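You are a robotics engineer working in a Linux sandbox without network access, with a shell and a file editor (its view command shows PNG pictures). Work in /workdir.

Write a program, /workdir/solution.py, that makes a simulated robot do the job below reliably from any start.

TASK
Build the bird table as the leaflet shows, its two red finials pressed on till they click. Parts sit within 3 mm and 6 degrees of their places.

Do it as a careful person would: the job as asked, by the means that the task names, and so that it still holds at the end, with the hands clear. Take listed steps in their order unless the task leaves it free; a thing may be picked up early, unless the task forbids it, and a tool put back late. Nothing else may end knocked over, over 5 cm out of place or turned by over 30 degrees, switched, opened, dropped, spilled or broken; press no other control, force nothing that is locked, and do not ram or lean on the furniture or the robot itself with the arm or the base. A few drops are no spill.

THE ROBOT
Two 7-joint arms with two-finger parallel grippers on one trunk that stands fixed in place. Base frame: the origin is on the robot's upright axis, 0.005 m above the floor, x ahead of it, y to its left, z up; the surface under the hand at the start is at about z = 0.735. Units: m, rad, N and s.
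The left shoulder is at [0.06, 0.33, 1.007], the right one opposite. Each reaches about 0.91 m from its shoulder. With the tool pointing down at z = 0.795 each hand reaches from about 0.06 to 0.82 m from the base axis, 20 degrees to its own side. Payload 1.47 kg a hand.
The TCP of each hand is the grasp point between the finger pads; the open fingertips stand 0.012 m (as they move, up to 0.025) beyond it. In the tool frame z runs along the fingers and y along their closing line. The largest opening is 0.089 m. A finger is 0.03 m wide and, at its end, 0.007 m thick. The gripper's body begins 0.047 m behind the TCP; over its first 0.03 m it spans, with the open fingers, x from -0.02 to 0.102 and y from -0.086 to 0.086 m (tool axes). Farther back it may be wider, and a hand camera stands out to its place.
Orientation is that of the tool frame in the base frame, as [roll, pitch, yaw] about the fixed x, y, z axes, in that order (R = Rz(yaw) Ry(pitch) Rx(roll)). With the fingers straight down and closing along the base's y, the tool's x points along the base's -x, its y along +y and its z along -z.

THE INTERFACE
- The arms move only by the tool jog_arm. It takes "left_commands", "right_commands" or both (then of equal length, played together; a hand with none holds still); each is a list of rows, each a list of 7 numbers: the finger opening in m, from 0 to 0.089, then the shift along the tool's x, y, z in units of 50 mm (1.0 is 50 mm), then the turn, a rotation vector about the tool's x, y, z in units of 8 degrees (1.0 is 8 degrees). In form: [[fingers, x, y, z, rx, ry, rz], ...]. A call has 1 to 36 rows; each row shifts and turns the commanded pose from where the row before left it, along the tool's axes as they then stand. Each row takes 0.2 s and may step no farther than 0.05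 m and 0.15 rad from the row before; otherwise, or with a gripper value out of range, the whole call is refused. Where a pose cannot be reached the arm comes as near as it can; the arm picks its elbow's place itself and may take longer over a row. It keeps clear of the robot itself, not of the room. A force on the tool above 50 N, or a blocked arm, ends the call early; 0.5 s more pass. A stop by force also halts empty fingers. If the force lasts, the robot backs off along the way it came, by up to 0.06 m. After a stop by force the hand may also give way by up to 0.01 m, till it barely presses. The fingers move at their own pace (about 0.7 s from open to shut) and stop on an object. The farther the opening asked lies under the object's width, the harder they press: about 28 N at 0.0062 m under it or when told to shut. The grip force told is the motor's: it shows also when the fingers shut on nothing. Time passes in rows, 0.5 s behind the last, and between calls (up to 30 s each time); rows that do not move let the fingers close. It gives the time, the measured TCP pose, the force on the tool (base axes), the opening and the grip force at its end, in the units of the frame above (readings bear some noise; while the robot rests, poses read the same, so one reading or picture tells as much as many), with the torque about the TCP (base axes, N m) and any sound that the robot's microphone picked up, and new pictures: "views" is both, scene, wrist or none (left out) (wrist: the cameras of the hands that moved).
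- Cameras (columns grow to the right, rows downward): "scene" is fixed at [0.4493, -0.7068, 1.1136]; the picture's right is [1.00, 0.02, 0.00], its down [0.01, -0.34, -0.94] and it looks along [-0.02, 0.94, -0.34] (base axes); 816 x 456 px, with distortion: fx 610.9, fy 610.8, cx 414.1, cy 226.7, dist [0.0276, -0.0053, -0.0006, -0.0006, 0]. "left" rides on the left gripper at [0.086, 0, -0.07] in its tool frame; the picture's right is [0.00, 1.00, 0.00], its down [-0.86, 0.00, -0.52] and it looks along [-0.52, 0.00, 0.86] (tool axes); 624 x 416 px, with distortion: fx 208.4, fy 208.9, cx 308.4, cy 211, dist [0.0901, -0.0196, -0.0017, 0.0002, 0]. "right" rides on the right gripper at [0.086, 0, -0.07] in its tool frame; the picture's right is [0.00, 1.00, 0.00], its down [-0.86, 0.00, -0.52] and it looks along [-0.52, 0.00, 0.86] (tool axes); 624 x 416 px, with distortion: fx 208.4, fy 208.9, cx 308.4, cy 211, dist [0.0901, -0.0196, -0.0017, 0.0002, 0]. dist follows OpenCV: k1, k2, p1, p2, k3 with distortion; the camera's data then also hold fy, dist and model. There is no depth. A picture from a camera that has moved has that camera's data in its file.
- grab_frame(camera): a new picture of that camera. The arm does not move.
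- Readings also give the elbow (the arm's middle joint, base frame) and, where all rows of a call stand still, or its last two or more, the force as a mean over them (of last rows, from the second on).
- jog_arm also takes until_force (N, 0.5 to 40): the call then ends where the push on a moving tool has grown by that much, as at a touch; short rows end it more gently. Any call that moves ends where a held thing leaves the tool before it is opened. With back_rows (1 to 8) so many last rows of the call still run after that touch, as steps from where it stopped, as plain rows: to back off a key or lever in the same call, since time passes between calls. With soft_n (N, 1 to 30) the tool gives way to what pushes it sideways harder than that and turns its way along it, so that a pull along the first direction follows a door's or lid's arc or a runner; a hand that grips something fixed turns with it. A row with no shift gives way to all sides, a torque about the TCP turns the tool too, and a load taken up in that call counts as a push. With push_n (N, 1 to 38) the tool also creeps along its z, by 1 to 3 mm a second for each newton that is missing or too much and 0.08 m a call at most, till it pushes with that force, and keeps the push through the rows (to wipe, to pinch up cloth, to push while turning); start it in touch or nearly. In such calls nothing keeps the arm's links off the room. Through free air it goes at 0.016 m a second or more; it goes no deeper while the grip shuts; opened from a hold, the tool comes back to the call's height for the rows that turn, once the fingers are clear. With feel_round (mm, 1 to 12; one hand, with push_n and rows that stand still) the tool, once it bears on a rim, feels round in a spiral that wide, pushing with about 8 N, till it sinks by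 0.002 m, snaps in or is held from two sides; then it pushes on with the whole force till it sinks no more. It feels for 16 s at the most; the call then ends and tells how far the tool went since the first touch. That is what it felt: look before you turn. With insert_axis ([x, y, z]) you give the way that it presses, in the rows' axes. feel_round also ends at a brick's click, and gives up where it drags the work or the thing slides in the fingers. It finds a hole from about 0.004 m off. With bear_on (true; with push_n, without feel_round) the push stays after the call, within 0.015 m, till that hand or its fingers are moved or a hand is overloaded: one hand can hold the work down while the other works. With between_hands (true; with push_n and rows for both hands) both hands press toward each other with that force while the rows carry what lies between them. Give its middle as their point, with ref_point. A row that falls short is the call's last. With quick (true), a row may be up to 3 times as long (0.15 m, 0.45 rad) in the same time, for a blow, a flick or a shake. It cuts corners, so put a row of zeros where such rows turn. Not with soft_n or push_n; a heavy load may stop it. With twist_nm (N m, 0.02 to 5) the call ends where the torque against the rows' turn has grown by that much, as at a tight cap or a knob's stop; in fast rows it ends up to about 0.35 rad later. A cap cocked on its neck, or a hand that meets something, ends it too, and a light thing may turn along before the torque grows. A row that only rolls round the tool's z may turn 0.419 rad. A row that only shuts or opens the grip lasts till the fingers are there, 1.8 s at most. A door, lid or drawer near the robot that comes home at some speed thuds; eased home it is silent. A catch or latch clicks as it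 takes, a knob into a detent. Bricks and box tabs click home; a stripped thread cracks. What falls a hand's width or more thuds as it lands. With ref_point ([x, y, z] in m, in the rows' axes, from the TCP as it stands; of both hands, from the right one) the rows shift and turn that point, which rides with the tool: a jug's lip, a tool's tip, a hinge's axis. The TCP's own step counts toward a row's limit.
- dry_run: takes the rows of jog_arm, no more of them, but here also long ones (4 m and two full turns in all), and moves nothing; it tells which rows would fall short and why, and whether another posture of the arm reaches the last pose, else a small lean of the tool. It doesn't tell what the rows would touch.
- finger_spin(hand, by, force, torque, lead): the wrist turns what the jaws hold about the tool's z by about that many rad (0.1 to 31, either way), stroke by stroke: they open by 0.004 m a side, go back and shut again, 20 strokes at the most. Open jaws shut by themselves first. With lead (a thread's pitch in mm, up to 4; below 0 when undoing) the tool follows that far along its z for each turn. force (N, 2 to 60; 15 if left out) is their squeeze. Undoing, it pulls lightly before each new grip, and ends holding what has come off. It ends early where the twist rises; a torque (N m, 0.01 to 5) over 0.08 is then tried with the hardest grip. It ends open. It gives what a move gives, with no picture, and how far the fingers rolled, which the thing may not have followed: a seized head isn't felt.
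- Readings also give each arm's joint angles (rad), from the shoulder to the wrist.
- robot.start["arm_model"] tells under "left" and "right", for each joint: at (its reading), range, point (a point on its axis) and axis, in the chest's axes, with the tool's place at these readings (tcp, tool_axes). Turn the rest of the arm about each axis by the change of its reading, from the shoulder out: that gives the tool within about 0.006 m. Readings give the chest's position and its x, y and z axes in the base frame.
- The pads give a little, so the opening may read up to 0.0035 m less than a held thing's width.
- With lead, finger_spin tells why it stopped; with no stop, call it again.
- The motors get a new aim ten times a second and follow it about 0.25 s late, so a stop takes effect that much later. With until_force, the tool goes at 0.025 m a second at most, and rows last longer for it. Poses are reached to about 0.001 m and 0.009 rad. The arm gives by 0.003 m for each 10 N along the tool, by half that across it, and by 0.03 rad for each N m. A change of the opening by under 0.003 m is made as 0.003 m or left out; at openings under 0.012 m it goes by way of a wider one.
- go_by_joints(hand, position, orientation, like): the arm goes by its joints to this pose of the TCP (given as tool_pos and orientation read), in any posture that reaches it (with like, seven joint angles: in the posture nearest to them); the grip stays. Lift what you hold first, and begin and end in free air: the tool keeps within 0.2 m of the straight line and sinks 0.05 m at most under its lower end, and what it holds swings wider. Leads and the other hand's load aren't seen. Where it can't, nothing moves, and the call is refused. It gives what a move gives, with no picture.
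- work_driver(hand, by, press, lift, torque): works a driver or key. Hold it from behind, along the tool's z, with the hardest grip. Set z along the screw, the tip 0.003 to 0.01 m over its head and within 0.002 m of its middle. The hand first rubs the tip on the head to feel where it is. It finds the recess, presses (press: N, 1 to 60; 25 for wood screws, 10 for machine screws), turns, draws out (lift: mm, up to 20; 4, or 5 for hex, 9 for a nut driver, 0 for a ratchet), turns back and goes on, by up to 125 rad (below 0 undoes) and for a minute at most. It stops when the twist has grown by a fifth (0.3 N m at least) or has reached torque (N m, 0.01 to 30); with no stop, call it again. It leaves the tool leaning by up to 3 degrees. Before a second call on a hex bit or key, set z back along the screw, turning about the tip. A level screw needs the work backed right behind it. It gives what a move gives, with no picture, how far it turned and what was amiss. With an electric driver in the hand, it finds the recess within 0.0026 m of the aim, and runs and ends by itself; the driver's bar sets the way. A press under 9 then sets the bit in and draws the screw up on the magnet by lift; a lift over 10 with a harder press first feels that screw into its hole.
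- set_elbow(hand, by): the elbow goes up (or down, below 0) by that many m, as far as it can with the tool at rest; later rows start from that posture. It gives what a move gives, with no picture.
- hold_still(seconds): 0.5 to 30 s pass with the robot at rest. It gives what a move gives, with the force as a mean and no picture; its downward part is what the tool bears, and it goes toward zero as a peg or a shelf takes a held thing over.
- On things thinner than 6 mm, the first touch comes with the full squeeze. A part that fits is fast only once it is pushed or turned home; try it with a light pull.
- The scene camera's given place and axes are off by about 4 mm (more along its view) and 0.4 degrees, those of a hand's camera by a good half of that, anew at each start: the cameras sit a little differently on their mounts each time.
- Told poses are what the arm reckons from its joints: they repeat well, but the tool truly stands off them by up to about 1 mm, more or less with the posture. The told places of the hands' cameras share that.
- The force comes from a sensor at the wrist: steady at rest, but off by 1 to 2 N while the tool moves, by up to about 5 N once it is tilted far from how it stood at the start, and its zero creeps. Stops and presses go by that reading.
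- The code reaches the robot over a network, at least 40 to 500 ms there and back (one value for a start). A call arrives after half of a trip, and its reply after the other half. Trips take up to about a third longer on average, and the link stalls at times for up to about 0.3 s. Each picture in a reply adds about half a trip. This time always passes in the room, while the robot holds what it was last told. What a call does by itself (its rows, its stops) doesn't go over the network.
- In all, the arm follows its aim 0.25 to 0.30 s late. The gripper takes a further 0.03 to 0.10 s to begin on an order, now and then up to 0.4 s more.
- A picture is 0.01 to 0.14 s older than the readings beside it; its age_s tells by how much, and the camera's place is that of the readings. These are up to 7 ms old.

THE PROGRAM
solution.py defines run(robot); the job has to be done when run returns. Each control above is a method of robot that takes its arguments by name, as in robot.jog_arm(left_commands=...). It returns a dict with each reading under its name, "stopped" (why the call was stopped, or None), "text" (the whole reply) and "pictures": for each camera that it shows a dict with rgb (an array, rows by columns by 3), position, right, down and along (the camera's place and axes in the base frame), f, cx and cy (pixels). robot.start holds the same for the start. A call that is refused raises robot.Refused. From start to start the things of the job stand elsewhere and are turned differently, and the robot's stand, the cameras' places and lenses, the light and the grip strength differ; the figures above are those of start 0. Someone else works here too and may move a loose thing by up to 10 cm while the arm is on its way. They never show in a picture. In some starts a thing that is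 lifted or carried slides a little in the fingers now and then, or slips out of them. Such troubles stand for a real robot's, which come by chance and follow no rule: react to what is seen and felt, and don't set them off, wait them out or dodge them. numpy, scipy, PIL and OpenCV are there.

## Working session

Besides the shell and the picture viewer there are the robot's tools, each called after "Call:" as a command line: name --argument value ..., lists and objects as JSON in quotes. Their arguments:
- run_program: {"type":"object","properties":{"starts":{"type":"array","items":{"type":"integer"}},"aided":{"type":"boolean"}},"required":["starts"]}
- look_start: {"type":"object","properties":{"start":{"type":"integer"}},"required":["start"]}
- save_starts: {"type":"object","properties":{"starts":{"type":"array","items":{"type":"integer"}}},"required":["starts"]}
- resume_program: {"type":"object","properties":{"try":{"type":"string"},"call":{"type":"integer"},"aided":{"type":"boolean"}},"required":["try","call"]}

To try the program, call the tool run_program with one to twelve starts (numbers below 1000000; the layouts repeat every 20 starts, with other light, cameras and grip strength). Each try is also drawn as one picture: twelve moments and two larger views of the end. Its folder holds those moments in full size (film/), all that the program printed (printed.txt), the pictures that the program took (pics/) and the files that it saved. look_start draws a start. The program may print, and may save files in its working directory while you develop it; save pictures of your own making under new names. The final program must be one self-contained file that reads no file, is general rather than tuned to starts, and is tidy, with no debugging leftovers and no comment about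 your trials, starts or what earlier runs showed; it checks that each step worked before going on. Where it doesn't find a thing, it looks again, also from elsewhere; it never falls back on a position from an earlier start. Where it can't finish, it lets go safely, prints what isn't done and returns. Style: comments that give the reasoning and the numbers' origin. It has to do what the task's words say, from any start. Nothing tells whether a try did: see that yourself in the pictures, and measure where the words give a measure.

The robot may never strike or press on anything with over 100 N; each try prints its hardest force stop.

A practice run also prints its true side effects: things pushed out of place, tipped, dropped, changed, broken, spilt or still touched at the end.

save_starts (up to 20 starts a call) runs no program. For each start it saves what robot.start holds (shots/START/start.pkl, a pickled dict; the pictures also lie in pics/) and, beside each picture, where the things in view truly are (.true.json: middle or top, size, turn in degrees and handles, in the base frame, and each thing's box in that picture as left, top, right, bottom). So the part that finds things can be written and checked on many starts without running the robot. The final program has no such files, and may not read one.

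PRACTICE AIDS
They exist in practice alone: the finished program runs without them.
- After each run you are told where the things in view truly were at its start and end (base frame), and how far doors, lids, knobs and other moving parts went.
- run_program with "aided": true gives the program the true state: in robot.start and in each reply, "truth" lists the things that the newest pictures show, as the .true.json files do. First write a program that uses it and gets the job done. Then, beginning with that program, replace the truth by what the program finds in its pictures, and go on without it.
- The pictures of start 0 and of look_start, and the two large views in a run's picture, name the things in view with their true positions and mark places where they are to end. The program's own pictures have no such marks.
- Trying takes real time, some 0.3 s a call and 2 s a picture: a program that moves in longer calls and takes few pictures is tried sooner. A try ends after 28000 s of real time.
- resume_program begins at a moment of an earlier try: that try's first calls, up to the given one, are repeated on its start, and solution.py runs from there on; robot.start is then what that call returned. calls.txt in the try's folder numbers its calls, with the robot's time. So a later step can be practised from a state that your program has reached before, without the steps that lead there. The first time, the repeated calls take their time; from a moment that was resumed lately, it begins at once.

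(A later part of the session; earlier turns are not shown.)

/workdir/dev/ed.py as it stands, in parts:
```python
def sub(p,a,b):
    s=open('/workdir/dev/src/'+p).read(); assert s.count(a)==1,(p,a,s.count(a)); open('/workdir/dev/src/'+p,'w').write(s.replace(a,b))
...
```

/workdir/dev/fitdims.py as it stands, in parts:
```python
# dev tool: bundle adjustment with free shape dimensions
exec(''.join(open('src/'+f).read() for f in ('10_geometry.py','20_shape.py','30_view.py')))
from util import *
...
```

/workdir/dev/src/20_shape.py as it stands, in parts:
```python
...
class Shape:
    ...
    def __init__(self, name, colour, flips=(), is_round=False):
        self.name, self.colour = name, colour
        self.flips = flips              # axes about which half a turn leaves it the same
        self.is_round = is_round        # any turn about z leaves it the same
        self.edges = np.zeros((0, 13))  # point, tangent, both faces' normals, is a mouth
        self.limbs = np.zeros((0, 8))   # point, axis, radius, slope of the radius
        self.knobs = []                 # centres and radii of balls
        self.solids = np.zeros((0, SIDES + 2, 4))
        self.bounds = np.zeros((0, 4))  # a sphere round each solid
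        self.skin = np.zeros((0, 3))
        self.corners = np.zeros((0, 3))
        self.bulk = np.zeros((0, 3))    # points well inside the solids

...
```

```bash
cd /workdir; cat dev/src/70_plan.py
```

```text
# ----------------------------------------------------------------------------
# Choosing hands and grips
# ----------------------------------------------------------------------------

# Where a hold's point may lie on the 30 mm pad: so far off its middle, and from its tip.
# The spots near the corners let a slanted hand take a low part.
PAD_SPOTS = [(0, 12), (0, 8), (0, 5.5), (0, 3.5)] + [
    (side * aside, deep) for side in (-1, 1)
    for aside, deep in [(7, 8), (9.5, 5.5), (7, 3.5), (9.5, 4), (11.5, 3.5)]]
MOST_LEAN = 62 * DEG  # beyond it the wrist would be on the table
HOVER = 0.055         # the fingers wait so far back, which clears even a post's tenon
RELAY_COST, HANDOVER_COST = 2.0, 5.0  # on a scale where a hand that leans 30 degrees costs 1

# One carry: the tool is at start @ grip when it takes the part, at goal @ grip when it lets go.
Carry = collections.namedtuple("Carry", "cost arm part grip width opening start goal")
# One carry, or two that meet in the air; a final route ends in the bird table.
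Route = collections.namedtuple("Route", "cost carries final")


def cheapest(options):
    return min(filter(None, options), key=lambda option: option.cost, default=None)


def way_out(T):
    """The direction in which a part leaves its seat: its own z, unless it lies on its side."""
    return T[:3, 2] * np.sign(T[2, 2]) if abs(T[2, 2]) > 0.8 else Z


def lean_cost(tools):
    lean = np.arccos(np.clip(-tools[..., 2, 2], -1, 1))
    return np.where(lean < MOST_LEAN, (lean / (30 * DEG)) ** 2, np.inf)


def approach(tool, opening):
    """The open gripper at a tool pose and on its way there."""
    shape = gripper_shape(round(opening / MM))
    return [Body(shape, tool @ shift(-Z * back)) for back in (0, 0.02, 0.04)]


def berth_cost(bench, tool):
    """The housing's shape is only roughly known, so it gives the bird table a wide berth."""
    housings = [Body(HOUSING, shift(Z * rise) @ tool @ shift(-Z * back))
                for rise in (0, 0.04) for back in (0, HOVER)]
    room = min(housing.gap_to(body, 22 * MM) for housing in housings for body in bench.built)
    return (22 - room / MM) / 4 if room > 8 * MM else np.inf


@functools.lru_cache(maxsize=None)
def grips_of(shape):
    """Tool poses in the part's frame for each hold, slant and pad spot; their widths and costs."""
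    grips = []
    for (point, axis, width, cost), slant in itertools.product(HOLDS[shape], range(0, 360, 15)):
        frame = shift(np.multiply(point, MM)) @ turn_onto(Y, axis) @ turn(Y * slant * DEG)
        grips += [(frame @ shift((aside * MM, 0, deep * MM - fingertip(width * MM))),
                   width * MM, cost + 5 / deep + abs(aside) / 50) for aside, deep in PAD_SPOTS]
    return [np.array(column) for column in zip(*grips)]


class Stance:
    """What each grip would cost one arm, for a part at one pose or any that looks the same."""

    def __init__(self, bench, arm, part, T):
        if part.shape.is_round:  # its holds close along y, so that is made level
            T = T @ turn(Z * np.arctan2(T[2, 1], T[2, 0]))
        self.bench, self.arm, self.part = bench, arm, part
        self.obstacles = [body for body in bench.bodies if body is not part] + [Body(part.shape, T)]
        self.grips, self.widths, self.own_costs = grips_of(part.shape)
        self.poses = T @ np.array(part.shape.twins)
        self.openings = {}
        tools = self.poses @ self.grips[:, None]
        self.costs = lean_cost(tools)
        underside = self.obstacles[-1].corners[:, 2].min()
        for width in set(self.widths):  # no bit of the hand may be as low as that
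            these = (self.widths == width)[:, None] & (self.costs < np.inf)
            heights = tools[these, 2, :3] @ gripper_shape(round(width / MM)).corners.T
            room = heights.min(1) + tools[these, 2, 3] - underside
            self.costs[these] += np.where(room > 1.2 * MM, 0, np.inf)
        # The pad spots lie so close together that the first one tells the reach for all.
        asked = self.costs.reshape(-1, len(PAD_SPOTS), len(self.poses)).min(1) < np.inf
        strain = np.zeros(asked.shape)
        if asked.any():
            first = tools[::len(PAD_SPOTS)][asked]
            strain[asked] = arm.kinematics.strain(shift(Z * 0.015) @ first)
            for beyond in (first @ shift(-Z * HOVER), shift(way_out(T) * 0.045) @ first):
                strain[asked] += np.where(arm.kinematics.postures(beyond)[1], 0, np.inf)
        self.costs += np.repeat(strain, len(PAD_SPOTS), 0)
        for failed, blame in arm.failures:  # it falls on all within 3 cm and 25 degrees
            self.costs += blame * ((norm(tools[..., :3, 3] - failed[:3, 3]) < 0.03)
                                   & ((tools[..., :3, :3] * failed[:3, :3]).sum((-1, -2)) > 2.8))

    def confirm(self, grip):
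        """Add the cost of crowding to a grip's best pose. It is slow, so it is done on demand."""
        key = grip, self.costs[grip].argmin()
        if key in self.openings:
            return True
        tool, cost = self.poses[key[1]] @ self.grips[grip], np.inf
        for slack, extra in ((10 * MM, 0), (4 * MM, 1.5)):
            self.openings[key] = self.widths[grip] + slack
            rooms = (self.bench.clearance(body, 4 * MM, self.obstacles)
                     for body in approach(tool, self.openings[key]))
            room = next(rooms)
            if room > 1.2 * MM and min(rooms) > 1.2 * MM:
                cost = extra + (4 - room / MM) / 4 + berth_cost(self.bench, tool)
                break
        self.costs[key] += cost
        return False


def best_carry(start, goal, whim=0):
    """The cheapest grip that suits two stances, or None. whim is added to the grips' costs."""
    while True:
        costs = start.costs.min(1) + goal.costs.min(1) + start.own_costs
        grip = (costs + whim).argmin()
        if costs[grip] == np.inf:
            return None
        if start.confirm(grip) and goal.confirm(grip):
            first, last = start.costs[grip].argmin(), goal.costs[grip].argmin()
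            opening = min(start.openings[grip, first], goal.openings[grip, last])
            return Carry(costs[grip], start.arm, start.part, start.grips[grip], start.widths[grip],
                         opening, start.poses[first], goal.poses[last])


def meeting_pose(bench, give, take, twin):
    """(cost, pose) of a part in the air at which both hands have their grips, or None."""
    grips = give.grip, twin @ take.grip
    giving, taking = approach(grips[0], give.opening), approach(grips[1], take.opening)
    pairs = [(giving[0], body) for body in taking] + [(taking[0], body) for body in giving]
    if any(one.gap_to(other, 5 * MM) < 5 * MM for one, other in pairs):
        return None
    # The line between the wrists runs across the robot, so each arm keeps to its own side.
    across = unit((grips[1] - grips[0])[:3, 2]) * give.arm.outward
    facing = turn_onto(across, Y) @ shift(-give.part.shape.centre)
    poses = np.array([shift((0.48, y, bench.table + height)) @ turn(Z * yaw * DEG)
                      @ turn(Y * pitch * DEG) @ facing
                      for y in (-0.12, 0.12) for height in (0.15, 0.22, 0.3)
                      for yaw in (-30, 0, 30) for pitch in range(0, 360, 30)])
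    poses = poses[np.maximum(*((poses @ grip)[:, 2, 2] for grip in grips)) < 0.1]
    costs = 5 * (poses[:, 2, 3] - bench.table)  # the lower, the less harm in a fall
    for carry, grip in zip((give, take), grips):
        costs += carry.arm.kinematics.strain(poses @ grip) + 1 + (poses @ grip)[:, 2, 2]
    bodies = giving + taking + [Body(give.part.shape, pose())]
    return next(((costs[i], poses[i]) for i in np.argsort(costs) if costs[i] < np.inf and all(
        bench.clearance(Body(body.shape, poses[i] @ body.T), 0.03) >= 0.03 for body in bodies)), None)


def best_handover(start, goal):
    """Two carries that pass a part from hand to hand, which can turn it any way up; or None."""
    # There are millions of pairs of grips, so a sample is drawn that favours the cheap ones.
    dice, twins = np.random.default_rng(len(goal.arm.failures)), start.part.shape.twins
    samples, routes = [], []
    for _ in range(150):
        give, take = (best_carry(stance, stance, -dice.gumbel(size=len(stance.grips)))
                      for stance in (start, goal))
        if not (give and take):
            return None
        samples.append((give.cost / 2 + take.cost, give, take, twins[dice.integers(len(twins))]))
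    for cost, give, take, twin in sorted(samples, key=lambda sample: sample[0]):
        meeting = len(routes) < 4 and meeting_pose(start.bench, give, take, twin)
        if meeting:
            carries = [give._replace(goal=meeting[1]), take._replace(start=meeting[1] @ twin)]
            routes.append(Route(cost + meeting[0] / 3, carries, False))
    return cheapest(routes)


def free_spots(bench, part, rest, near):
    """Poses in which a part could be put down: near some points, but away from the bird table."""
    shape = part.shape
    others = [body for body in bench.bodies if body is not part]
    # The table's own edges are not known, but it does extend between the things on it.
    walls = ConvexHull(np.vstack([body.corners[:, :2] for body in bench.fixtures])).equations
    grid = np.mgrid[0.36:0.75:0.03, -0.3:0.6:0.03].reshape(2, -1).T
    costs = np.max([norm(grid - point[:2]) for point in near], 0)
    height = max(body.corners[:, 2].max() for body in bench.built) - bench.table
    costs += 2 * np.maximum(FLOOR.radius + 0.6 * height - norm(grid - bench.built[0].centre[:2]), 0)
    lying = rest @ shift(-shape.centre)
    lying[2, 3] -= moved(lying, shape.skin)[:, 2].min()
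    yaws = np.arange(0, max(shape.yaw_period(rest[2, :3]) - 0.1, 0.1), 30 * DEG)
    for spot, yaw in itertools.product(grid[np.argsort(costs)], yaws):
        body = Body(shape, shift(np.r_[spot, bench.table]) @ turn(Z * yaw) @ lying)
        feet = np.c_[body.corners[:, :2], np.full(len(shape.corners), bench.table + 5 * MM)]
        if any(tray.distance(feet).max() < -4 * MM for tray in bench.fixtures[:2]):
            body.T[2, 3] += TRAY_HEIGHT
        # Raised a little, it must be as far from all else as from what it would stand on.
        if (feet[:, :2] @ walls[:, :2].T + walls[:, 2]).max() < -0.02 and all(
                bench.clearance(Body(shape, shift(Z * rise) @ body.T), rise, others) > rise - 2 * MM
                for rise in (4 * MM, 20 * MM)):
            yield body.T


def stopovers(bench, part):
    """Yields both arms' stances at free spots: with the part upright, then lying as it does."""
    shape = part.shape
    rests = [rest for rest in shape.rests if shape not in WITH_TENON or abs(rest[2, 2]) < 0.9]
    ups = part.T[2, :3] @ np.array(shape.twins)[:, :3, :3]
    shoulders = [arm.kinematics.shoulder for arm in bench.rig.arms]
    for i in sorted({0, np.argmax([max(ups @ rest[2, :3]) for rest in rests])}):
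        for T in itertools.islice(free_spots(bench, part, rests[i], shoulders), 24):
            yield [Stance(bench, arm, part, T) for arm in bench.rig.arms]


def best_route(bench, parts, goal):
    """The first leg of the best way to bring one of the parts to a goal, or None.

    If no hand can both take a part and set it in with ease, the part is put down where, and
    turned how, a second carry becomes easy. Where one hand cannot do that, two do.
    """
    arms = bench.rig.arms
    starts = {part: [Stance(bench, arm, part, part.T) for arm in arms] for part in parts}
    goals = {part: [Stance(bench, arm, part, goal) for arm in arms] for part in parts}
    direct = cheapest(cheapest(map(best_carry, starts[part], goals[part])) for part in parts)
    routes = [direct and Route(direct.cost, [direct], True)]
    if direct and direct.cost < 2 * RELAY_COST:
        return routes[0]
    easiest = cheapest(best_carry(start, start) for part in parts for start in starts[part])
    if not easiest:
        return None
    starts, goals = starts[easiest.part], goals[easiest.part]
    onwards = [[], []]  # for each arm: (cost from there on, stance) of spots that it can serve
    for stops in stopovers(bench, easiest.part):
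        second = cheapest(map(best_carry, stops, goals))
        for start, stop, onward in zip(starts, stops, onwards) if second else []:
            first = best_carry(start, stop)
            if first:  # a put-down needs little accuracy, so an awkward one counts less
                routes.append(Route(first.cost / 3 + second.cost + RELAY_COST, [first], False))
            elif not onward and best_carry(stop, stop):
                onward.append((second.cost + RELAY_COST, stop))
        if len(routes) > 16:
            break
    for start, last, onward in zip(starts[::-1], goals, onwards):
        for further, end in [(0, last)] + onward:
            if not any(route and route.cost < further + HANDOVER_COST + 1 for route in routes):
                route = best_handover(start, end)
                routes.append(route and Route(route.cost + further + HANDOVER_COST, route.carries,
                                              end is last))
    return cheapest(routes)


def make_room(bench, parts):
    """A route that takes the first of the parts that can be moved to a free spot, or None."""
    for part in parts:
        starts = [Stance(bench, arm, part, part.T) for arm in bench.rig.arms]
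        for stops in stopovers(bench, part) if cheapest(map(best_carry, starts, starts)) else []:
            carry = cheapest(map(best_carry, starts, stops))
            if carry and part.shape.apart(carry.start, carry.goal) > 0.03:
                return Route(carry.cost, [carry], False)
    return None


def plan(bench, place):
    """The next route towards filling a place."""
    def near(bodies, margin):
        return [other for other in bench.loose if other not in bodies
                and any(body.gap_to(other, margin) < margin for body in bodies)]

    goal = bench.goal(place)
    room = [Body(place.shape, goal @ shift(Z * rise)) for rise in (0, place.depth)]
    in_the_way = near(room, 4 * MM)
    parts = [body for body in in_the_way or bench.loose if body.shape is place.shape]
    route = ((len(in_the_way) < 2 and best_route(bench, parts, goal))
             or make_room(bench, in_the_way + near(parts + room, 15 * MM) + parts))
    if not route:
        raise Setback(f"no way was found to bring the {place.shape.name} to its place")
    return route
```

```bash
cd /workdir; cat dev/src/80_build.py; cat dev/rec.py
```

```text
# ----------------------------------------------------------------------------
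# Handling the parts
# ----------------------------------------------------------------------------

GENTLE = 3.0       # N; just above the force sensor's error in motion
SEATED = 1.5 * MM  # the height at which a seated part is felt scatters by about 1 mm
GOLDEN_ANGLE = 137.5 * DEG


def reach_round(bench, arm, part, tool):
    """Bring the open fingers round a part.

    Where their tips come close to what it lies on, they feel for that, which corrects the part's
    height: the pictures may be 3 mm off in it, and a low part is squeezed out of a shallow grip.
    """
    others = [body for body in bench.bodies if body is not part]
    room = next((way for way in np.arange(1, 17) * MM / 4 if bench.clearance(
        arm.load_at(shift(-Z * way) @ tool)[0], MM, others) < 0), None)
    arm.line(tool @ shift(-Z * (HOVER - 0.01)))
    if (arm.feel(tool, 4 * MM, GENTLE)
            or room and arm.feel(shift(-Z * (room + 4 * MM)) @ tool, 1 * MM, GENTLE)):
        error = arm.T[2, 3] - tool[2, 3] + (room or np.inf)
        log("  touched", step_between(arm.T, tool) / spread(1, 1), "room", room and room / MM, "error", round(error / MM, 1))  # dev
        if error > 4 * MM:
            raise Setback(f"the fingers met something by the {part.shape.name}")
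        part.T = shift(Z * error) @ part.T
        tool = shift(Z * error) @ tool
    if room:
        arm.line(tool)


def take(bench, carry):
    """Grip a part and lift it, from the table or out of the other hand."""
    arm, part, giver = carry.arm, carry.part, bench.rig.other(carry.arm)
    part.T, views = carry.start, []
    if giver.held:
        bench.travel(giver, giver.carry.goal @ inverse(giver.held.T))
        look_at_load(bench, giver, [])
        part.T = giver.T @ giver.held.T @ inverse(giver.carry.goal) @ carry.start

    def sight():
        views.append(bench.rig.view(arm.side))
        if giver.held:
            fit(views, [Freedom([part], spread(1.5, 0.7))], [], 6)
            log("  in the air", support(views, [part], []), step_between(carry.start, part.T) / spread(1, 1))  # dev
        else:
            bench.confirm(views, part)
        return part.T @ carry.grip

    arm.set_jaws(carry.opening)
    hover = part.T @ carry.grip @ shift(-Z * HOVER)
    bench.travel(arm, hover)
    tool = sight()
    try:
        reach_round(bench, arm, part, tool)
        tool = sight()
        arm.set_jaws(carry.width - 8 * MM)
        log("  gripped", round((arm.opening - carry.width) / MM, 1), step_between(arm.T, tool) / spread(1, 1), arm.force)  # dev
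        if not arm.grips(carry.width):
            raise Setback(f"the fingers missed the {part.shape.name}")
    except Setback:
        arm.set_jaws(carry.opening)
        arm.line(hover)
        raise
    # Closing has centred the part between the pads and squared it up with them.
    left_over = step_between(arm.T, tool) * (1, 0, 1, 0, 1, 0)
    arm.held = Body(part.shape, nudged(pose(), left_over) @ inverse(carry.grip), arm)
    arm.carry = carry
    if giver.held:
        let_go(giver)
    else:
        bench.loose.remove(part)
        arm.line(shift(way_out(part.T) * 0.03) @ arm.aim, 10 * MM)
    check_load(bench, arm, [])


def look_at_load(bench, arm, views, proof=0.2):
    """Add a picture to views, and find from them all how the part sits in the fingers.

    Little of it shows, so a slide is believed only if it fits better by proof,
    and by more if it is neither up, down nor a turn between the pads.
    """
    views.append(bench.rig.view(arm.side))
    plain = [view.without(bench.bodies, [arm.held]) for view in views]
    down = unit(-arm.T[2, :3] * (1, 0, 1))
    pads = shift(Z * (fingertip(arm.carry.width) - 8 * MM)) @ turn_onto(Z, down)
    note(held=(arm.held.shape.name, arm.held.T, arm.carry.width, len(views), len(bench.built)))  # dev

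    def fitted(step, doubt, reach):
        body = Body(arm.held.shape, nudged(pads, step) @ inverse(pads) @ arm.held.T, arm)
        fit(plain, [Freedom([body], doubt, pads)], [], reach)
        sideways = step_between(pads, body.T @ inverse(arm.held.T) @ pads)[0]
        return support(plain, [body], [])[0] - 0.02 * abs(sideways) / MM, body.T

    steady = fitted(np.zeros(6), spread((0.2, 0.3, 0.02), 0.3), 3)
    slides = [(-3, 0), (3, 0), (0, -5), (0, 5)]
    if steady[0] < CONVINCING:
        slides += [(drop, 0) for drop in range(6, 34, 3)]
        slides += [(drop, side * angle) for drop in (0, 4) for side in (-1, 1) for angle in (9, 16, 24)]
    slid = max((fitted(spread(Z * drop, Y * angle), spread((1, 0.3, 3), (0.3, 5, 0.3)), 6)
                for drop, angle in slides), key=lambda option: option[0])
    rel = lambda T: step_between(pads, T @ inverse(arm.held.T) @ pads) / spread(1, 1)  # dev
    log("  in hand", round(steady[0], 2), rel(steady[1]), "loose", round(slid[0], 2), rel(slid[1]), "SLID" * bool(slid[0] > steady[0] + proof))  # dev
    arm.held.T = slid[1] if slid[0] > steady[0] + proof else steady[1]


def check_load(bench, arm, views, proof=0.2):
    """Look at the held part; if it has slid far, it has to be put down and taken anew."""
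    look_at_load(bench, arm, views, proof)
    if np.any(np.abs(step_between(arm.carry.grip, inverse(arm.held.T))) > spread(8, 12)):
        raise Mishap(f"the {arm.held.shape.name} has slid in the fingers")


def let_go(arm):
    arm.held = None
    arm.set_jaws(arm.carry.opening)
    arm.line(arm.aim @ shift(-Z * HOVER), 12 * MM)


def put_down(bench, arm, T):
    bench.travel(arm, shift(Z * 0.025) @ T @ inverse(arm.held.T))
    look_at_load(bench, arm, [])
    tool = T @ inverse(arm.held.T)
    if not arm.feel(shift(Z * 7 * MM) @ tool, 4 * MM, GENTLE):
        arm.feel(shift(-Z * 0.015) @ tool, 1 * MM, GENTLE)
    log("  put down", (arm.T - tool)[:3, 3] / MM)  # dev
    bench.loose.append(Body(arm.held.shape, T))
    let_go(arm)


def free_hand(bench, arm):
    """Put down what the hand still holds, on the nearest free spot that suits its grip."""
    if arm.held and not arm.grips(arm.carry.width):
        arm.held = None
    if not arm.held:
        return
    shape, grip = arm.held.shape, inverse(arm.held.T)
    rest = min(shape.rests, key=lambda rest: lean_cost(rest @ np.array(shape.twins) @ grip).min())
    for T in itertools.islice(free_spots(bench, arm.held, rest, [arm.T[:3, 3]]), 60):
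        poses = T @ np.array(shape.twins)
        costs = lean_cost(poses @ grip) + arm.kinematics.strain(shift(Z * 0.03) @ poses @ grip)
        T = poses[costs.argmin()]
        if costs.min() < np.inf and all(bench.clearance(body, MM) >= MM
                                        for body in approach(T @ grip, arm.carry.opening)):
            break
    else:
        T = arm.carry.start
    put_down(bench, arm, T)


class Insertion:
    """Setting the held part into its place.

    The fits are as close as the arm's own scatter, about 0.4 mm, so a part may land on a rim.
    It is then wiggled, and failing that lifted a little and tapped down at spots round about.
    A tenon is only tapped: urged over its rim, it pivots in the fingers and wedges in its hole.
    """

    ROUNDS, TAPS = 4, 10

    def __init__(self, bench, arm, place):
        self.bench, self.arm, self.place = bench, arm, place
        self.goal = bench.goal(place)
        self.twin = inverse(self.goal) @ arm.carry.goal
        self.has_tenon = place.shape in WITH_TENON

    def tool_at(self, height, aside=pose()):
        return self.goal @ shift(Z * height) @ aside @ self.twin @ inverse(self.arm.held.T)

    @property
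    def height(self):
        """How far the part stands over its seat."""
        return (inverse(self.goal) @ self.arm.T @ self.arm.held.T @ inverse(self.twin))[2, 3]

    def shifted(self, vector):
        """The tool's aim, shifted along the axes of the place."""
        return shift(self.goal[:3, :3] @ vector) @ self.arm.aim

    def line_up(self, proof):
        """Look at the part and its place together, on the way down to just over it."""
        bench, arm, hover, views = self.bench, self.arm, self.place.depth + 0.025, []
        bench.travel(arm, self.tool_at(hover))
        check_load(bench, arm, views)
        if not bench.follow_floor(views):
            bench.find_floor()
            self.goal, views = bench.goal(self.place), []
            bench.travel(arm, self.tool_at(hover))
        self.goal = bench.goal(self.place)
        if arm.feel(self.tool_at(self.place.depth + 7 * MM), 5 * MM, GENTLE):
            arm.line(self.tool_at(hover))
            raise Mishap(f"the {self.place.shape.name} met something over its place")
        check_load(bench, arm, views, proof)
        bench.follow_floor(views[-1:])
        self.goal = bench.locate(self.place, views)

    def lower(self):
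        """Go down till the part bears on something, and tell whether that is its seat."""
        for force in (GENTLE, 2 * GENTLE):
            if not self.arm.feel(self.shifted(-Z * (self.height + 0.01)), 1 * MM, force):
                raise Setback(f"the {self.place.shape.name} finds nothing to sit on")
            log("  down", force, (inverse(self.goal) @ self.arm.T @ self.arm.held.T @ inverse(self.twin))[:3, 3] / MM, self.arm.force)  # dev
            if self.has_tenon:
                return self.height < self.place.depth / 2
            if self.height < SEATED + CATCH * (self.place.shape is FINIAL):
                return True
        return False

    def wiggle(self):
        """Rub round in a spiral and back, aiming 2.5 mm too low, which presses with 4 N."""
        rows = np.arange(MOST_ROWS)
        radii = np.interp(rows, (0, 28, rows[-1]), (0, 1.4 * MM, 0))
        sunk = np.interp(rows, (-1, 3), (0, 2.5 * MM))
        path = np.c_[radii * np.cos(0.8 * rows), radii * np.sin(0.8 * rows), -sunk]
        log("  wiggle")  # dev
        self.arm.follow([self.shifted(vector) for vector in path])

    def spot(self, tap, pitch):
        """Taps lie on a sunflower spiral, narrow along the closing line where the camera is sure."""
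        across = unit((inverse(self.goal) @ self.arm.T)[:3, 1] * (1, 1, 0))
        angle = tap * GOLDEN_ANGLE
        way = np.cos(angle) * np.cross(across, Z) + 0.6 * np.sin(angle) * across
        return shift(pitch * np.sqrt(tap) * way) @ turn(Z * 0.25 * DEG * np.sin(1.7 * tap))

    def tap_round(self, pitch):
        # Nothing but the seat stops a part this low, though it may have slid in the fingers.
        engaged = min(self.place.depth / 2, 4.5 * MM)
        for tap in range(self.TAPS):
            over = self.height + 2.5 * MM if tap else self.place.depth + 4 * MM
            self.arm.follow([self.shifted(Z * (over - self.height)),
                             self.tool_at(over, self.spot(tap, pitch))])
            seated = self.lower()
            if not (seated or self.has_tenon) and (tap % 4 == 1 or self.height < engaged):
                self.wiggle()
                seated = self.lower() or self.height < engaged
            if seated:
                log("  TAPS", self.place.shape.name, tap + 1, round(self.height / MM, 1))  # dev
                return True
        return False

    def run(self):
        for round_ in range(self.ROUNDS):
            self.line_up(0.08 if round_ else 0.16)
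            seated = False
            try:
                seated = self.tap_round((0.5 + 0.2 * round_) * MM * (-1) ** round_)
            finally:
                if not seated:
                    rise = self.place.depth + 0.025 - self.height
                    self.arm.line(self.shifted(Z * rise), 4 * MM)
            if seated:
                return
        raise Setback(f"the {self.place.shape.name} does not go in")


def press_home(bench, T):
    """Press on the ball of the finial at T with shut fingertips, ever harder, till it clicks."""
    rig, (centre, radius) = bench.rig, FINIAL.knobs[0]
    tools = np.array([pointing_down(moved(T, centre), yaw * DEG, pitch * DEG)
                      @ shift(-Z * (radius + fingertip(0)))
                      for pitch in range(-30, 31, 10) for yaw in range(0, 360, 20)])
    free = [bench.clearance(Body(gripper_shape(0), shift(Z * 0.02) @ tool), 0.012) >= 0.012
            for tool in tools]
    costs = np.array([np.where(free, 6 * lean_cost(tools), np.inf) + 0.2 * len(arm.failures)
                      + arm.kinematics.strain(shift(Z * 0.015) @ tools) for arm in rig.arms])
    hand, best = np.unravel_index(costs.argmin(), costs.shape)
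    arm, tool = rig.arms[hand], tools[best]
    if costs[hand, best] == np.inf:
        raise Setback("no hand can press on the finial")
    arm.set_jaws(0)
    bench.travel(arm, shift(Z * 0.025) @ tool)
    arm.line(shift(Z * 7 * MM) @ tool)
    for force in (GENTLE, 10, 16, 22, 28, 34, 40):  # push fits take up to 35 N
        bears = arm.feel(shift(-Z * 0.028) @ tool, 1.5 * MM, force)
        log("  press", force, round((arm.T[2, 3] - tool[2, 3]) / MM, 1), arm.force, rig.clicked)  # dev
        if rig.clicked or not bears:
            break
    arm.line(shift(Z * 0.035) @ tool)
    if not rig.clicked:
        raise Setback("the finial does not click")


# ----------------------------------------------------------------------------
# The job
# ----------------------------------------------------------------------------

class Builder:
    TURNS = 20  # for one place; a carry takes one, and a setback a second for looking again

    def __init__(self, robot):
        self.rig = Rig(robot)
        self.bench = Bench(self.rig)
        self.order = PLACES
        self.carries = []  # those under way

    def vacant(self):
        built = self.bench.built
        return [place for place in self.order if not (built and self.bench.occupant(place, built))]

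    def survey(self):
        """Find everything, from other sides if need be. A part or two can be hunted for later."""
        bench = self.bench
        for skew in (0, 20, -20, 40):
            try:
                bench.survey(skew * DEG)
            except Setback as setback:
                print(f"Looking again: {setback}.")
                log("SETBACK", setback)  # dev
                continue
            if len(bench.loose) >= len(PLACES) - 2 - abs(skew) / 10:
                # Within a step the far places come first, so the hand need not reach over parts.
                self.order = [place for step in STEPS
                              for place in sorted(step, key=lambda place: -bench.goal(place)[0, 3])]
                return
        raise Setback("the kit was not found")

    def advance(self, place):
        """Do the next thing towards filling a place."""
        bench, self.carries = self.bench, []
        part = bench.occupant(place, bench.loose)
        if not part:
            route = plan(bench, place)
            log("PLAN", place.shape.name, route.final, round(route.cost, 1), *[(c.arm.side, [int(np.degrees(np.arccos(np.clip(-(T @ c.grip)[2, 2], -1, 1)))) for T in (c.start, c.goal)], (c.grip[:3, 3] / MM).round().tolist()) for c in route.carries])  # dev
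            self.carries, last = route.carries, route.carries[-1]
            for carry in route.carries:
                take(bench, carry)
            if not route.final:
                put_down(bench, last.arm, last.goal)
                return
            self.rig.clicked = False
            Insertion(bench, last.arm, place).run()
            let_go(last.arm)
            if place.shape is FINIAL and self.rig.clicked:
                bench.loose.append(Body(FINIAL, bench.goal(place)))
            else:
                bench.inspect(last.arm, place)
            return
        if place.shape is FINIAL and not self.rig.clicked:
            press_home(bench, bench.goal(place))
        self.rig.clicked = False
        bench.loose.remove(part)
        bench.built.append(Body(place.shape, bench.goal(place)))
        for arm in self.rig.arms:
            arm.failures.clear()
        dump(bench, f"bench{len(bench.built) - 1}")  # dev

    def regroup(self, place, blame, skew):
        """After a setback: free the hands, and see how things stand where it happened."""
        bench = self.bench
        parts = [body for body in bench.loose if body.shape is place.shape]
        spot = (bench.built[:1] + parts)[-1].centre
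        for carry in self.carries[::-1]:
            failed = carry.goal if carry.arm.held else carry.start
            carry.arm.failures.append((failed @ carry.grip, blame))
            spot = moved(carry.arm.T, Z * HOVER)
        self.carries = []
        for arm in self.rig.arms:
            free_hand(bench, arm)
        bench.review(spot, skew, 1)
        bench.hunt(place.shape, spot, skew + 40 * DEG)
        dump(bench, f"regroup{_REC.n}")  # dev

    def build(self):
        if not self.bench.built:  # dev
            self.survey()
        dump(self.bench, "bench")  # dev
        turns, trouble = collections.Counter(), None
        while self.vacant():
            place = self.vacant()[0]
            turns[id(place)] += 1
            if turns[id(place)] > self.TURNS:
                dump(self.bench, "stuck")  # dev
                raise Setback(f"the {place.shape.name} could not be brought into its place")
            try:
                if trouble:
                    self.regroup(place, trouble.blame, 25 * DEG * np.sin(turns[id(place)] - 2))
                else:
                    self.advance(place)
                trouble = None
            except Setback as setback:
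                print(f"Looking again: {setback}.")
                log("SETBACK", setback)  # dev
                trouble = setback
        self.bench.check_over()

    def stand_back(self):
        """Put down whatever is still held, and take the hands away."""
        for arm in sorted(self.rig.arms, key=lambda arm: not arm.held):
            try:
                free_hand(self.bench, arm)
                self.bench.park(arm)
            except Setback as setback:
                print(f"The {arm.side} hand stays where it is: {setback}.")


def run(robot):
    builder = Builder(robot)
    try:
        builder.build()
        print("The bird table is built, and both finials have clicked.")
    except Setback as setback:
        left = collections.Counter(place.shape.name for place in builder.vacant())
        print(f"Stopped, as {setback}. Not done:",
              ", ".join(f"{count} x {name}" for name, count in left.items()))
    finally:
        builder.stand_back()
# ---- dev recorder -----------------------------------------------------------
import pickle as _pk, time as _tm, traceback as _tb
np.set_printoptions(precision=2,suppress=True,linewidth=200)
_LOG=None; _REC=None
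def log(*a):
    print(f'[{_REC.n if _REC else 0}]',*a,file=_LOG,flush=True)
def desc(b): return f"{b.shape.name} {b.centre/MM} {Rotation.from_matrix(b.T[:3,:3]).as_euler('xyz',degrees=True)}"
def dump(bench,name):
    _pk.dump(dict(table=bench.table,mounts=bench.rig.mounts,n=_REC.n,aims=[(a.aim,a.jaws) for a in bench.rig.arms],**{k:[(b.shape.name,b.T) for b in getattr(bench,k)] for k in('fixtures','loose','built')}),open(f'{name}.pkl','wb'))
class _Rec:
    def __init__(s,robot):
        s.r=robot; s.start=robot.start; s.Refused=robot.Refused; s.f=open('rec.pkl','wb'); s.n=0; s.put('start',{},robot.start); s.t=0
    def put(s,name,k,o):
        if isinstance(o,dict):
            o=dict(o); o['pictures']={c:{a:b for a,b in p.items() if a!='rgb'} for c,p in o.get('pictures',{}).items()}
        _pk.dump((name,k,o),s.f); s.f.flush()
    def __getattr__(s,name):
        def f(**k):
            s.n+=1; t=_tm.time()
            try: o=getattr(s.r,name)(**k)
            except s.Refused as e: s.put(name,k,str(e)); log('REFUSED',name,e); raise
            s.t+=_tm.time()-t
            s.put(name,k,o)
            if o.get('heard'): log('HEARD',o['heard'])
            if o.get('stopped') and 'until_force' not in k: log('STOPPED',o['stopped'])
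            return o
        return f
_run=run
def run(robot):
    global _LOG,_REC
    _LOG=open('log.txt','w'); _REC=_Rec(robot); t=_tm.time()
    try: _run(_REC)
    except Exception as e: log(_tb.format_exc()); print('EXC',repr(e))
    finally: log('wall',round(_tm.time()-t),'in calls',round(_REC.t),'cpu',round(_tm.process_time()))
def resumed(robot,run_dir,name):
    "dev: a Builder in the state of a dump"
    d='/workdir/runs/'+run_dir; now=robot.start
    f=open(d+'/rec.pkl','rb'); robot.start=_pk.load(f)[2]
    robot.f.seek(0); robot.f.truncate(); robot.put('start',{},{**robot.start,'pictures':{c:p for c,p in now.get('pictures',{}).items()}})
    B=Builder(robot); D=_pk.load(open(f'{d}/{name}.pkl','rb')); b=B.bench
    S={s.name:s for s in list(globals().values())+list(TRAYS) if isinstance(s,Shape)}
    for k in D['mounts']: B.rig.mounts[k][:]=D['mounts'][k]
    for k in('fixtures','loose','built'): setattr(b,k,[Body(S[n],T) for n,T in D[k]])
    b.table=D['table']
    for a,(aim,jaws) in zip(B.rig.arms,D['aims']): a.read(now); a.aim,a.jaws=aim,jaws
    return B
def note(**k):
    with open('notes.pkl','ab') as f: _pk.dump((_REC.n,k),f)
```

```bash
cd /workdir/dev; cat ed.py off.py t13.py t26.py t27.py t9.py; sed -n 95,112p src/60_bench.py
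```

```text
def sub(p,a,b):
    s=open('/workdir/dev/src/'+p).read(); assert s.count(a)==1,(p,a,s.count(a)); open('/workdir/dev/src/'+p,'w').write(s.replace(a,b))
def between(p,a,b,new):
    s=open('/workdir/dev/src/'+p).read(); i=s.index(a); j=s.index(b,i+1) if b else len(s); open('/workdir/dev/src/'+p,'w').write(s[:i]+new+s[j:])
# offline helpers: load sources, replay recordings
import glob,os,pickle,time,sys,json
for _f in sorted(glob.glob('/workdir/dev/src/*.py')): exec(compile(open(_f).read(),_f,'exec'))
from util import save,sheet,label
np.set_printoptions(precision=2,suppress=True,linewidth=200)
def log(*a): print(*a)
def records(d):
    d=glob.glob('/workdir/runs/'+d)[0]; out=[]
    with open(d+'/rec.pkl','rb') as f:
        while True:
            try: out.append(pickle.load(f))
            except EOFError: break
    files={c:sorted(glob.glob(f'{d}/pics/*_{c}.png'),key=lambda p:int(os.path.basename(p).split('_')[0])) for c in('scene','left','right')}
    for n,k,o in out:
        if isinstance(o,dict):
            for c,p in o['pictures'].items(): p['file']=files[c].pop(0) if files[c] else None
    return out
def withrgb(o):
    o=dict(o); o['pictures']={c:{**p,'rgb':cv2.imread(p['file'])[:,:,::-1].copy()} for c,p in o['pictures'].items()}; return o
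class Fake:
    class Refused(Exception): pass
    def __init__(s,recs): s.recs=recs; s.start=withrgb(recs[0][2]); s.n=0
def allviews(d):
    R=records(d); rig=Rig(Fake(R)); V=[]
    for i,(n,k,o) in enumerate(R):
        if not isinstance(o,dict): continue
        for a in rig.arms:
            if a.side+'_tool_pos' in o: a.read(o)
        for c in o['pictures']:
            rig.robot.grab_frame=lambda camera: withrgb(o); v=rig.view(c); v.cam=c; v.n=i; V.append(v)
    return R,rig,V
def draw(v,bodies,k=2,others=None):
    im=cv2.resize(v.rgb,None,fx=k,fy=k,interpolation=cv2.INTER_CUBIC)
    for b in bodies:
        t=Trace(v,b,bodies if others is None else others,3)
        if not len(t): continue
        e,w=t.match(0,1)
        for p,x in zip(t.pixels,w): cv2.circle(im,tuple(np.round(((p+.5)*k-.5)*16).astype(int).tolist()),12,(0,255,0) if x>0.4 else (255,0,255),-1,cv2.LINE_AA,4)
    return im
def desc(b): return f"{b.shape.name} {b.centre/MM} {Rotation.from_matrix(b.T[:3,:3]).as_euler('xyz',degrees=True)}"
def loadscene(d):
    R,rig,V=allviews('00[67]_start'+str(d))
    B,m,sl=pickle.load(open(f'/workdir/tmp/scene{d}.pkl','rb'))
    for k in m: rig.mounts[k][:]=m[k]
    for v,s in zip(V,sl): v.slack[:]=s
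    S={s.name:s for s in globals().values() if isinstance(s,Shape)}; S.setdefault('tray',Shape("tray","grey",[Z]).block(329.6,299.6,11.3))
    return R,rig,V,[Body(S[n],T) for n,T in B]
def loadbench(d,name='bench'):
    R=records(d); rig=Rig(Fake(R)); b=Bench(rig); D=pickle.load(open(glob.glob(f'/workdir/runs/{d}/{name}.pkl')[0],'rb'))
    S={s.name:s for s in list(globals().values())+list(TRAYS) if isinstance(s,Shape)}
    for k in D['mounts']: rig.mounts[k][:]=D['mounts'][k]
    for k in('fixtures','loose','built'): setattr(b,k,[Body(S[n],T) for n,T in D[k]])
    b.table=D['table']; return b
def runviews(d,name='bench'):
    R,rig,V=allviews(d); b=loadbench(d,name)
    for k in rig.mounts: rig.mounts[k][:]=b.rig.mounts[k]
    return R,b,{v.n:v for v in V if v.n}
def crop(v,b,r=45,k=5,others=(),over=True):
    u,w=np.rint(v.project(moved(b.seen_at(v),b.shape.centre))).astype(int)
    im=draw(v,[b] if over else [],k,list(others)); im=cv2.copyMakeBorder(im,r*k,r*k,r*k,r*k,0)
    return im[max(w,0)*k:(max(w,0)+2*r)*k,max(u,0)*k:(max(u,0)+2*r)*k]
class Replay(Fake):
    def __getattr__(s,name):
        def f(**k):
            s.n+=1; n,kk,o=s.recs[s.n]; assert n==name,(s.n,n,name); return withrgb(o)
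        return f
def dump(*a): pass
def viewat(R,b,n):
    rig=b.rig; m=n
    while 'left_tool_pos' not in R[m][2]: m-=1
    for a in rig.arms: a.read(R[m][2])
    rig.robot.grab_frame=lambda camera: withrgb(R[n][2]); v=rig.view(R[n][1]['camera']); v.n=n; return v
def note(**k): pass
# survey replay: t13.py run...
import os; os.environ['OPENBLAS_NUM_THREADS']='1'
import off
from off import *
def resurvey(d,verbose=False):
    L=[]; off.log=lambda *a: L.append(' '.join(map(str,a)))
    R=records(d); rig=Rig(Fake(R)); b=Bench(rig)
    ns=iter([n for n in range(1,45) if R[n][0]=='grab_frame'])
    view=Rig.view
    def nxt(*a):
        del rig.view; v=viewat(R,b,next(ns)); rig.view=nxt; V.append(v); return v
    V=[]; rig.view=nxt
    b.look_from=lambda arm,poses:[nxt() for _ in poses]
    t=time.time(); b.survey(0); del rig.view
    if verbose: print('\n'.join(L))
    print(d,'lack',[s.name for s in HOLDS if b.lacking(s)],round(time.time()-t),'s',[l[6:10] for l in L[:4]],L[-1],rss(),flush=True)
    return R,b,V
if __name__=='__main__':
    for d in sys.argv[1:]: resurvey(d,len(sys.argv)==2)
# crops of logged finds: t26.py run n...
import os; os.environ['OPENBLAS_NUM_THREADS']='1'
from off import *
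import re
S={s.name:s for s in HOLDS}
def finds(d):
    out=[]
    for l in open(f'/workdir/runs/{d}/log.txt'):
        m=re.match(r'\[(\d+)\] found [12] ([\d.]+) ([a-z ]+) \[(.*)\] \[(.*)\]',l)
        if m:
            sh=S[m[3]]; T=shift(np.array(m[4].split(),float)*MM)@pose(Rotation.from_euler('xyz',np.array(m[5].split(),float),degrees=True).as_matrix())@shift(-sh.centre)
            out.append((int(m[1]),float(m[2]),Body(sh,T)))
    return out
def dumpbefore(d,n):
    c=[(pickle.load(open(f,'rb'))['n'],os.path.basename(f)[:-4]) for f in glob.glob(f'/workdir/runs/{d}/bench*.pkl')+glob.glob(f'/workdir/runs/{d}/regroup*.pkl')]
    return loadbench(d,max((x for x in c if x[0]<n),default=min(c))[1])
def lastviews(R,b,n):
    ix=[i for i in range(n-14,n+1) if R[i][0]=='grab_frame'][-4:]
    return [viewat(R,b,i) for i in ix]
if __name__=='__main__':
    d=sys.argv[1]; R=records(d); ims=[]
    for n,s,body in finds(d):
        if str(n) in sys.argv[2:] and s>0.39:
            b=dumpbefore(d,n); V=lastviews(R,b,n)
            for v in V:
                try: ims.append(label(cv2.resize(crop(v,body,40,4,b.fixtures),(240,240)),f'{n} {body.shape.name} {s}'))
                except Exception: ims.append(np.zeros((240,240,3),np.uint8))
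    save('a',sheet(ims,8))
from t26 import *
def parts(views,body,scenery):
    A=np.zeros((2,2))
    for view in views:
        trace=Trace(view,body,scenery,2)
        if len(trace)<6: continue
        w=trace.match(0,1.0)[1]
        inside = sample(view.rgb, (trace.pixels - 2 * trace.normals)[None])[0]
        w*=np.where(has_colour(inside, body.shape.colour), 1, 0.3)
        c=np.where(trace.kinds == CREASE, 0.3, 1)
        ax=body.T[:3,2 if body.shape.is_round else 0]
        cross=np.abs(unit(trace.gain)@ax)>0.35
        for k,m in enumerate((~cross,cross)): A[k]+=[w[m]@c[m],c[m].sum()]
    return A[:,0]/(A[:,1]+2),A[:,1]
for d in sys.argv[1:]:
    R=records(d)
    for n,s,body in finds(d):
        if s>0.3 and body.shape is not FINIAL and n>40:
            b=dumpbefore(d,n); V=lastviews(R,b,n)
            others=[x for x in b.bodies if not x.overlaps(body) and not (x.shape is body.shape and x in b.loose)]
            P=[v.without(others) for v in V]
            print(d[-2:],n,body.shape.name,s,*parts(P,body,others)[:1],round((body.corners[:,2].min()-b.table)/MM),end=' | ')
    print()
# offline plan test: t9.py run[:dump]...
import os; os.environ['OPENBLAS_NUM_THREADS']='1'
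from off import *
def show(r): return ' '.join(f"{c.arm.side[0]}{[int(np.degrees(np.arccos(np.clip(-(T@c.grip)[2,2],-1,1)))) for T in(c.start,c.goal)]}" for c in r.carries)+f" {r.cost:.1f}"+('' if r.final else ' RELAY')
def planall(b,quiet=True,limit=99):
    for step in STEPS:
        for pl in sorted(step,key=lambda p:-b.goal(p)[0,3]):
            if b.occupant(pl,b.built): continue
            limit-=1
            if limit<0: return
            for i in range(4):
                t=time.time()
                try: r=plan(b,pl)
                except Setback as e: print('FAIL',e); break
                c=r.carries[-1]
                if not quiet or r.cost>2.5 or not r.final or i: print(c.part.shape.name,show(r),f'{time.time()-t:.0f}s',end=' | ',flush=True)
                c.part.T=c.goal
                if r.final: b.loose.remove(c.part); b.built.append(c.part); break
if __name__=='__main__':
  for d in sys.argv[1:]:
    b=loadbench(*d.split(':')); print('==',d,len(b.loose)); planall(b); print()
  print(rss())
            (up, first), (over, last) = ends
            arc = arm.kinematics.chain(np.linspace(first, last, 30))[0]
            chord = arc.copy()  # the robot only promises to keep near this line
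            chord[:, :3, 3] = np.linspace(up[:3, 3], over[:3, 3], len(arc))
            if (self.is_clear(arm, stations(arm.aim, up, 8)[1:], leaving)
                    and self.is_clear(arm, stations(target, over, 8)[1:], arriving)
                    and self.is_clear(arm, arc, passing) and self.is_clear(arm, chord, 5 * MM)):
                if not np.allclose(up, arm.aim):
                    arm.line(up)
                arm.swing(over, last)
                if not np.allclose(over, target):
                    arm.line(target)
                return
        raise Setback(f"the {arm.side} arm has no clear way")

    # -- looking --------------------------------------------------------------

    def look_from(self, arm, poses):
```

```bash
cd /workdir/dev; cat > /tmp/e8.py <<'E'
from ed import *
sub('20_shape.py','''        self.is_round = is_round        # any turn about z leaves it the same
''','''        self.is_round = is_round        # any turn about z leaves it the same
        self.axis = Z if is_round else X
''')
E
PYTHONPATH=. python /tmp/e8.py; (python t13.py 019_start88 019_start90 019_start92 019_start94 019_start96 019_start98 > /tmp/a1.txt 2>&1 &) ; python t13.py 019_start89 019_start91 019_start93 019_start95 019_start97 019_start99; sleep 5; cat /tmp/a1.txt
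```

```text
019_start89 lack [] 57 s ['0.54', '0.63', '0.61', '0.78'] supports [0.73 0.71 0.84 0.61 0.84 0.83 0.7  0.64 0.69 0.73 0.69 0.72 0.72 0.69 0.73 0.69 0.78 0.63 0.7  0.7 ] ['280', '239', '186']
019_start91 lack [] 51 s ['0.61', '0.61', '0.57', '0.81'] supports [0.62 0.61 0.69 0.64 0.83 0.85 0.71 0.66 0.63 0.59 0.55 0.51 0.76 0.72 0.78 0.71 0.75 0.67 0.72 0.61] ['288', '278', '226']
019_start93 lack [] 49 s ['0.57', '0.53', '0.47', '0.87'] supports [0.77 0.76 0.82 0.73 0.9  0.89 0.74 0.74 0.75 0.71 0.72 0.76 0.87 0.82 0.88 0.8  0.79 0.77 0.77 0.68] ['341', '286', '233']
019_start95 lack [] 48 s ['0.51', '0.65', '0.51', '0.86'] supports [0.77 0.68 0.76 0.68 0.88 0.86 0.73 0.73 0.68 0.75 0.67 0.74 0.83 0.77 0.72 0.72 0.76 0.73 0.75 0.69] ['415', '368', '315']
019_start97 lack ['post'] 90 s ['0.52', '0.54', '0.52', '0.67'] supports [0.63 0.62 0.81 0.64 0.88 0.87 0.72 0.69 0.59 0.84 0.77 0.8  0.72 0.74 0.6  0.68 0.57 0.62 0.56] ['415', '406', '353']
019_start99 lack [] 55 s ['0.45', '0.6 ', '0.53', '0.88'] supports [0.65 0.64 0.81 0.72 0.88 0.9  0.73 0.71 0.7  0.67 0.63 0.6  0.82 0.79 0.79 0.76 0.74 0.61 0.74 0.65] ['484', '412', '359']
019_start88 lack [] 53 s ['0.48', '0.58', '0.51', '0.72'] supports [0.69 0.7  0.79 0.59 0.82 0.8  0.66 0.67 0.7  0.7  0.72 0.7  0.72 0.69 0.74 0.79 0.72 0.57 0.7  0.56] ['274', '239', '186']
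019_start90 lack [] 52 s ['0.71', '0.65', '0.58', '0.78'] supports [0.67 0.68 0.83 0.63 0.87 0.84 0.73 0.66 0.65 0.63 0.62 0.55 0.79 0.75 0.8  0.72 0.78 0.63 0.73 0.72] ['336', '254', '202']
019_start92 lack [] 47 s ['0.6 ', '0.63', '0.6 ', '0.88'] supports [0.68 0.64 0.84 0.67 0.88 0.87 0.7  0.67 0.76 0.7  0.62 0.61 0.82 0.79 0.81 0.83 0.79 0.7  0.8  0.66] ['346', '265', '212']
019_start94 lack [] 48 s ['0.53', '0.58', '0.54', '0.85'] supports [0.69 0.69 0.76 0.62 0.87 0.85 0.71 0.69 0.68 0.67 0.61 0.66 0.78 0.74 0.8  0.75 0.71 0.63 0.77 0.73] ['420', '373', '320']
019_start96 lack [] 49 s ['0.53', '0.53', '0.49', '0.72'] supports [0.68 0.66 0.45 0.73 0.89 0.88 0.71 0.73 0.69 0.62 0.63 0.68 0.83 0.83 0.82 0.85 0.76 0.67 0.75 0.72] ['495', '446', '394']
019_start98 lack [] 52 s ['0.58', '0.69', '0.59', '0.85'] supports [0.67 0.65 0.86 0.68 0.89 0.9  0.75 0.71 0.73 0.77 0.66 0.65 0.86 0.79 0.83 0.79 0.83 0.72 0.82 0.74] ['568', '507', '455']
```

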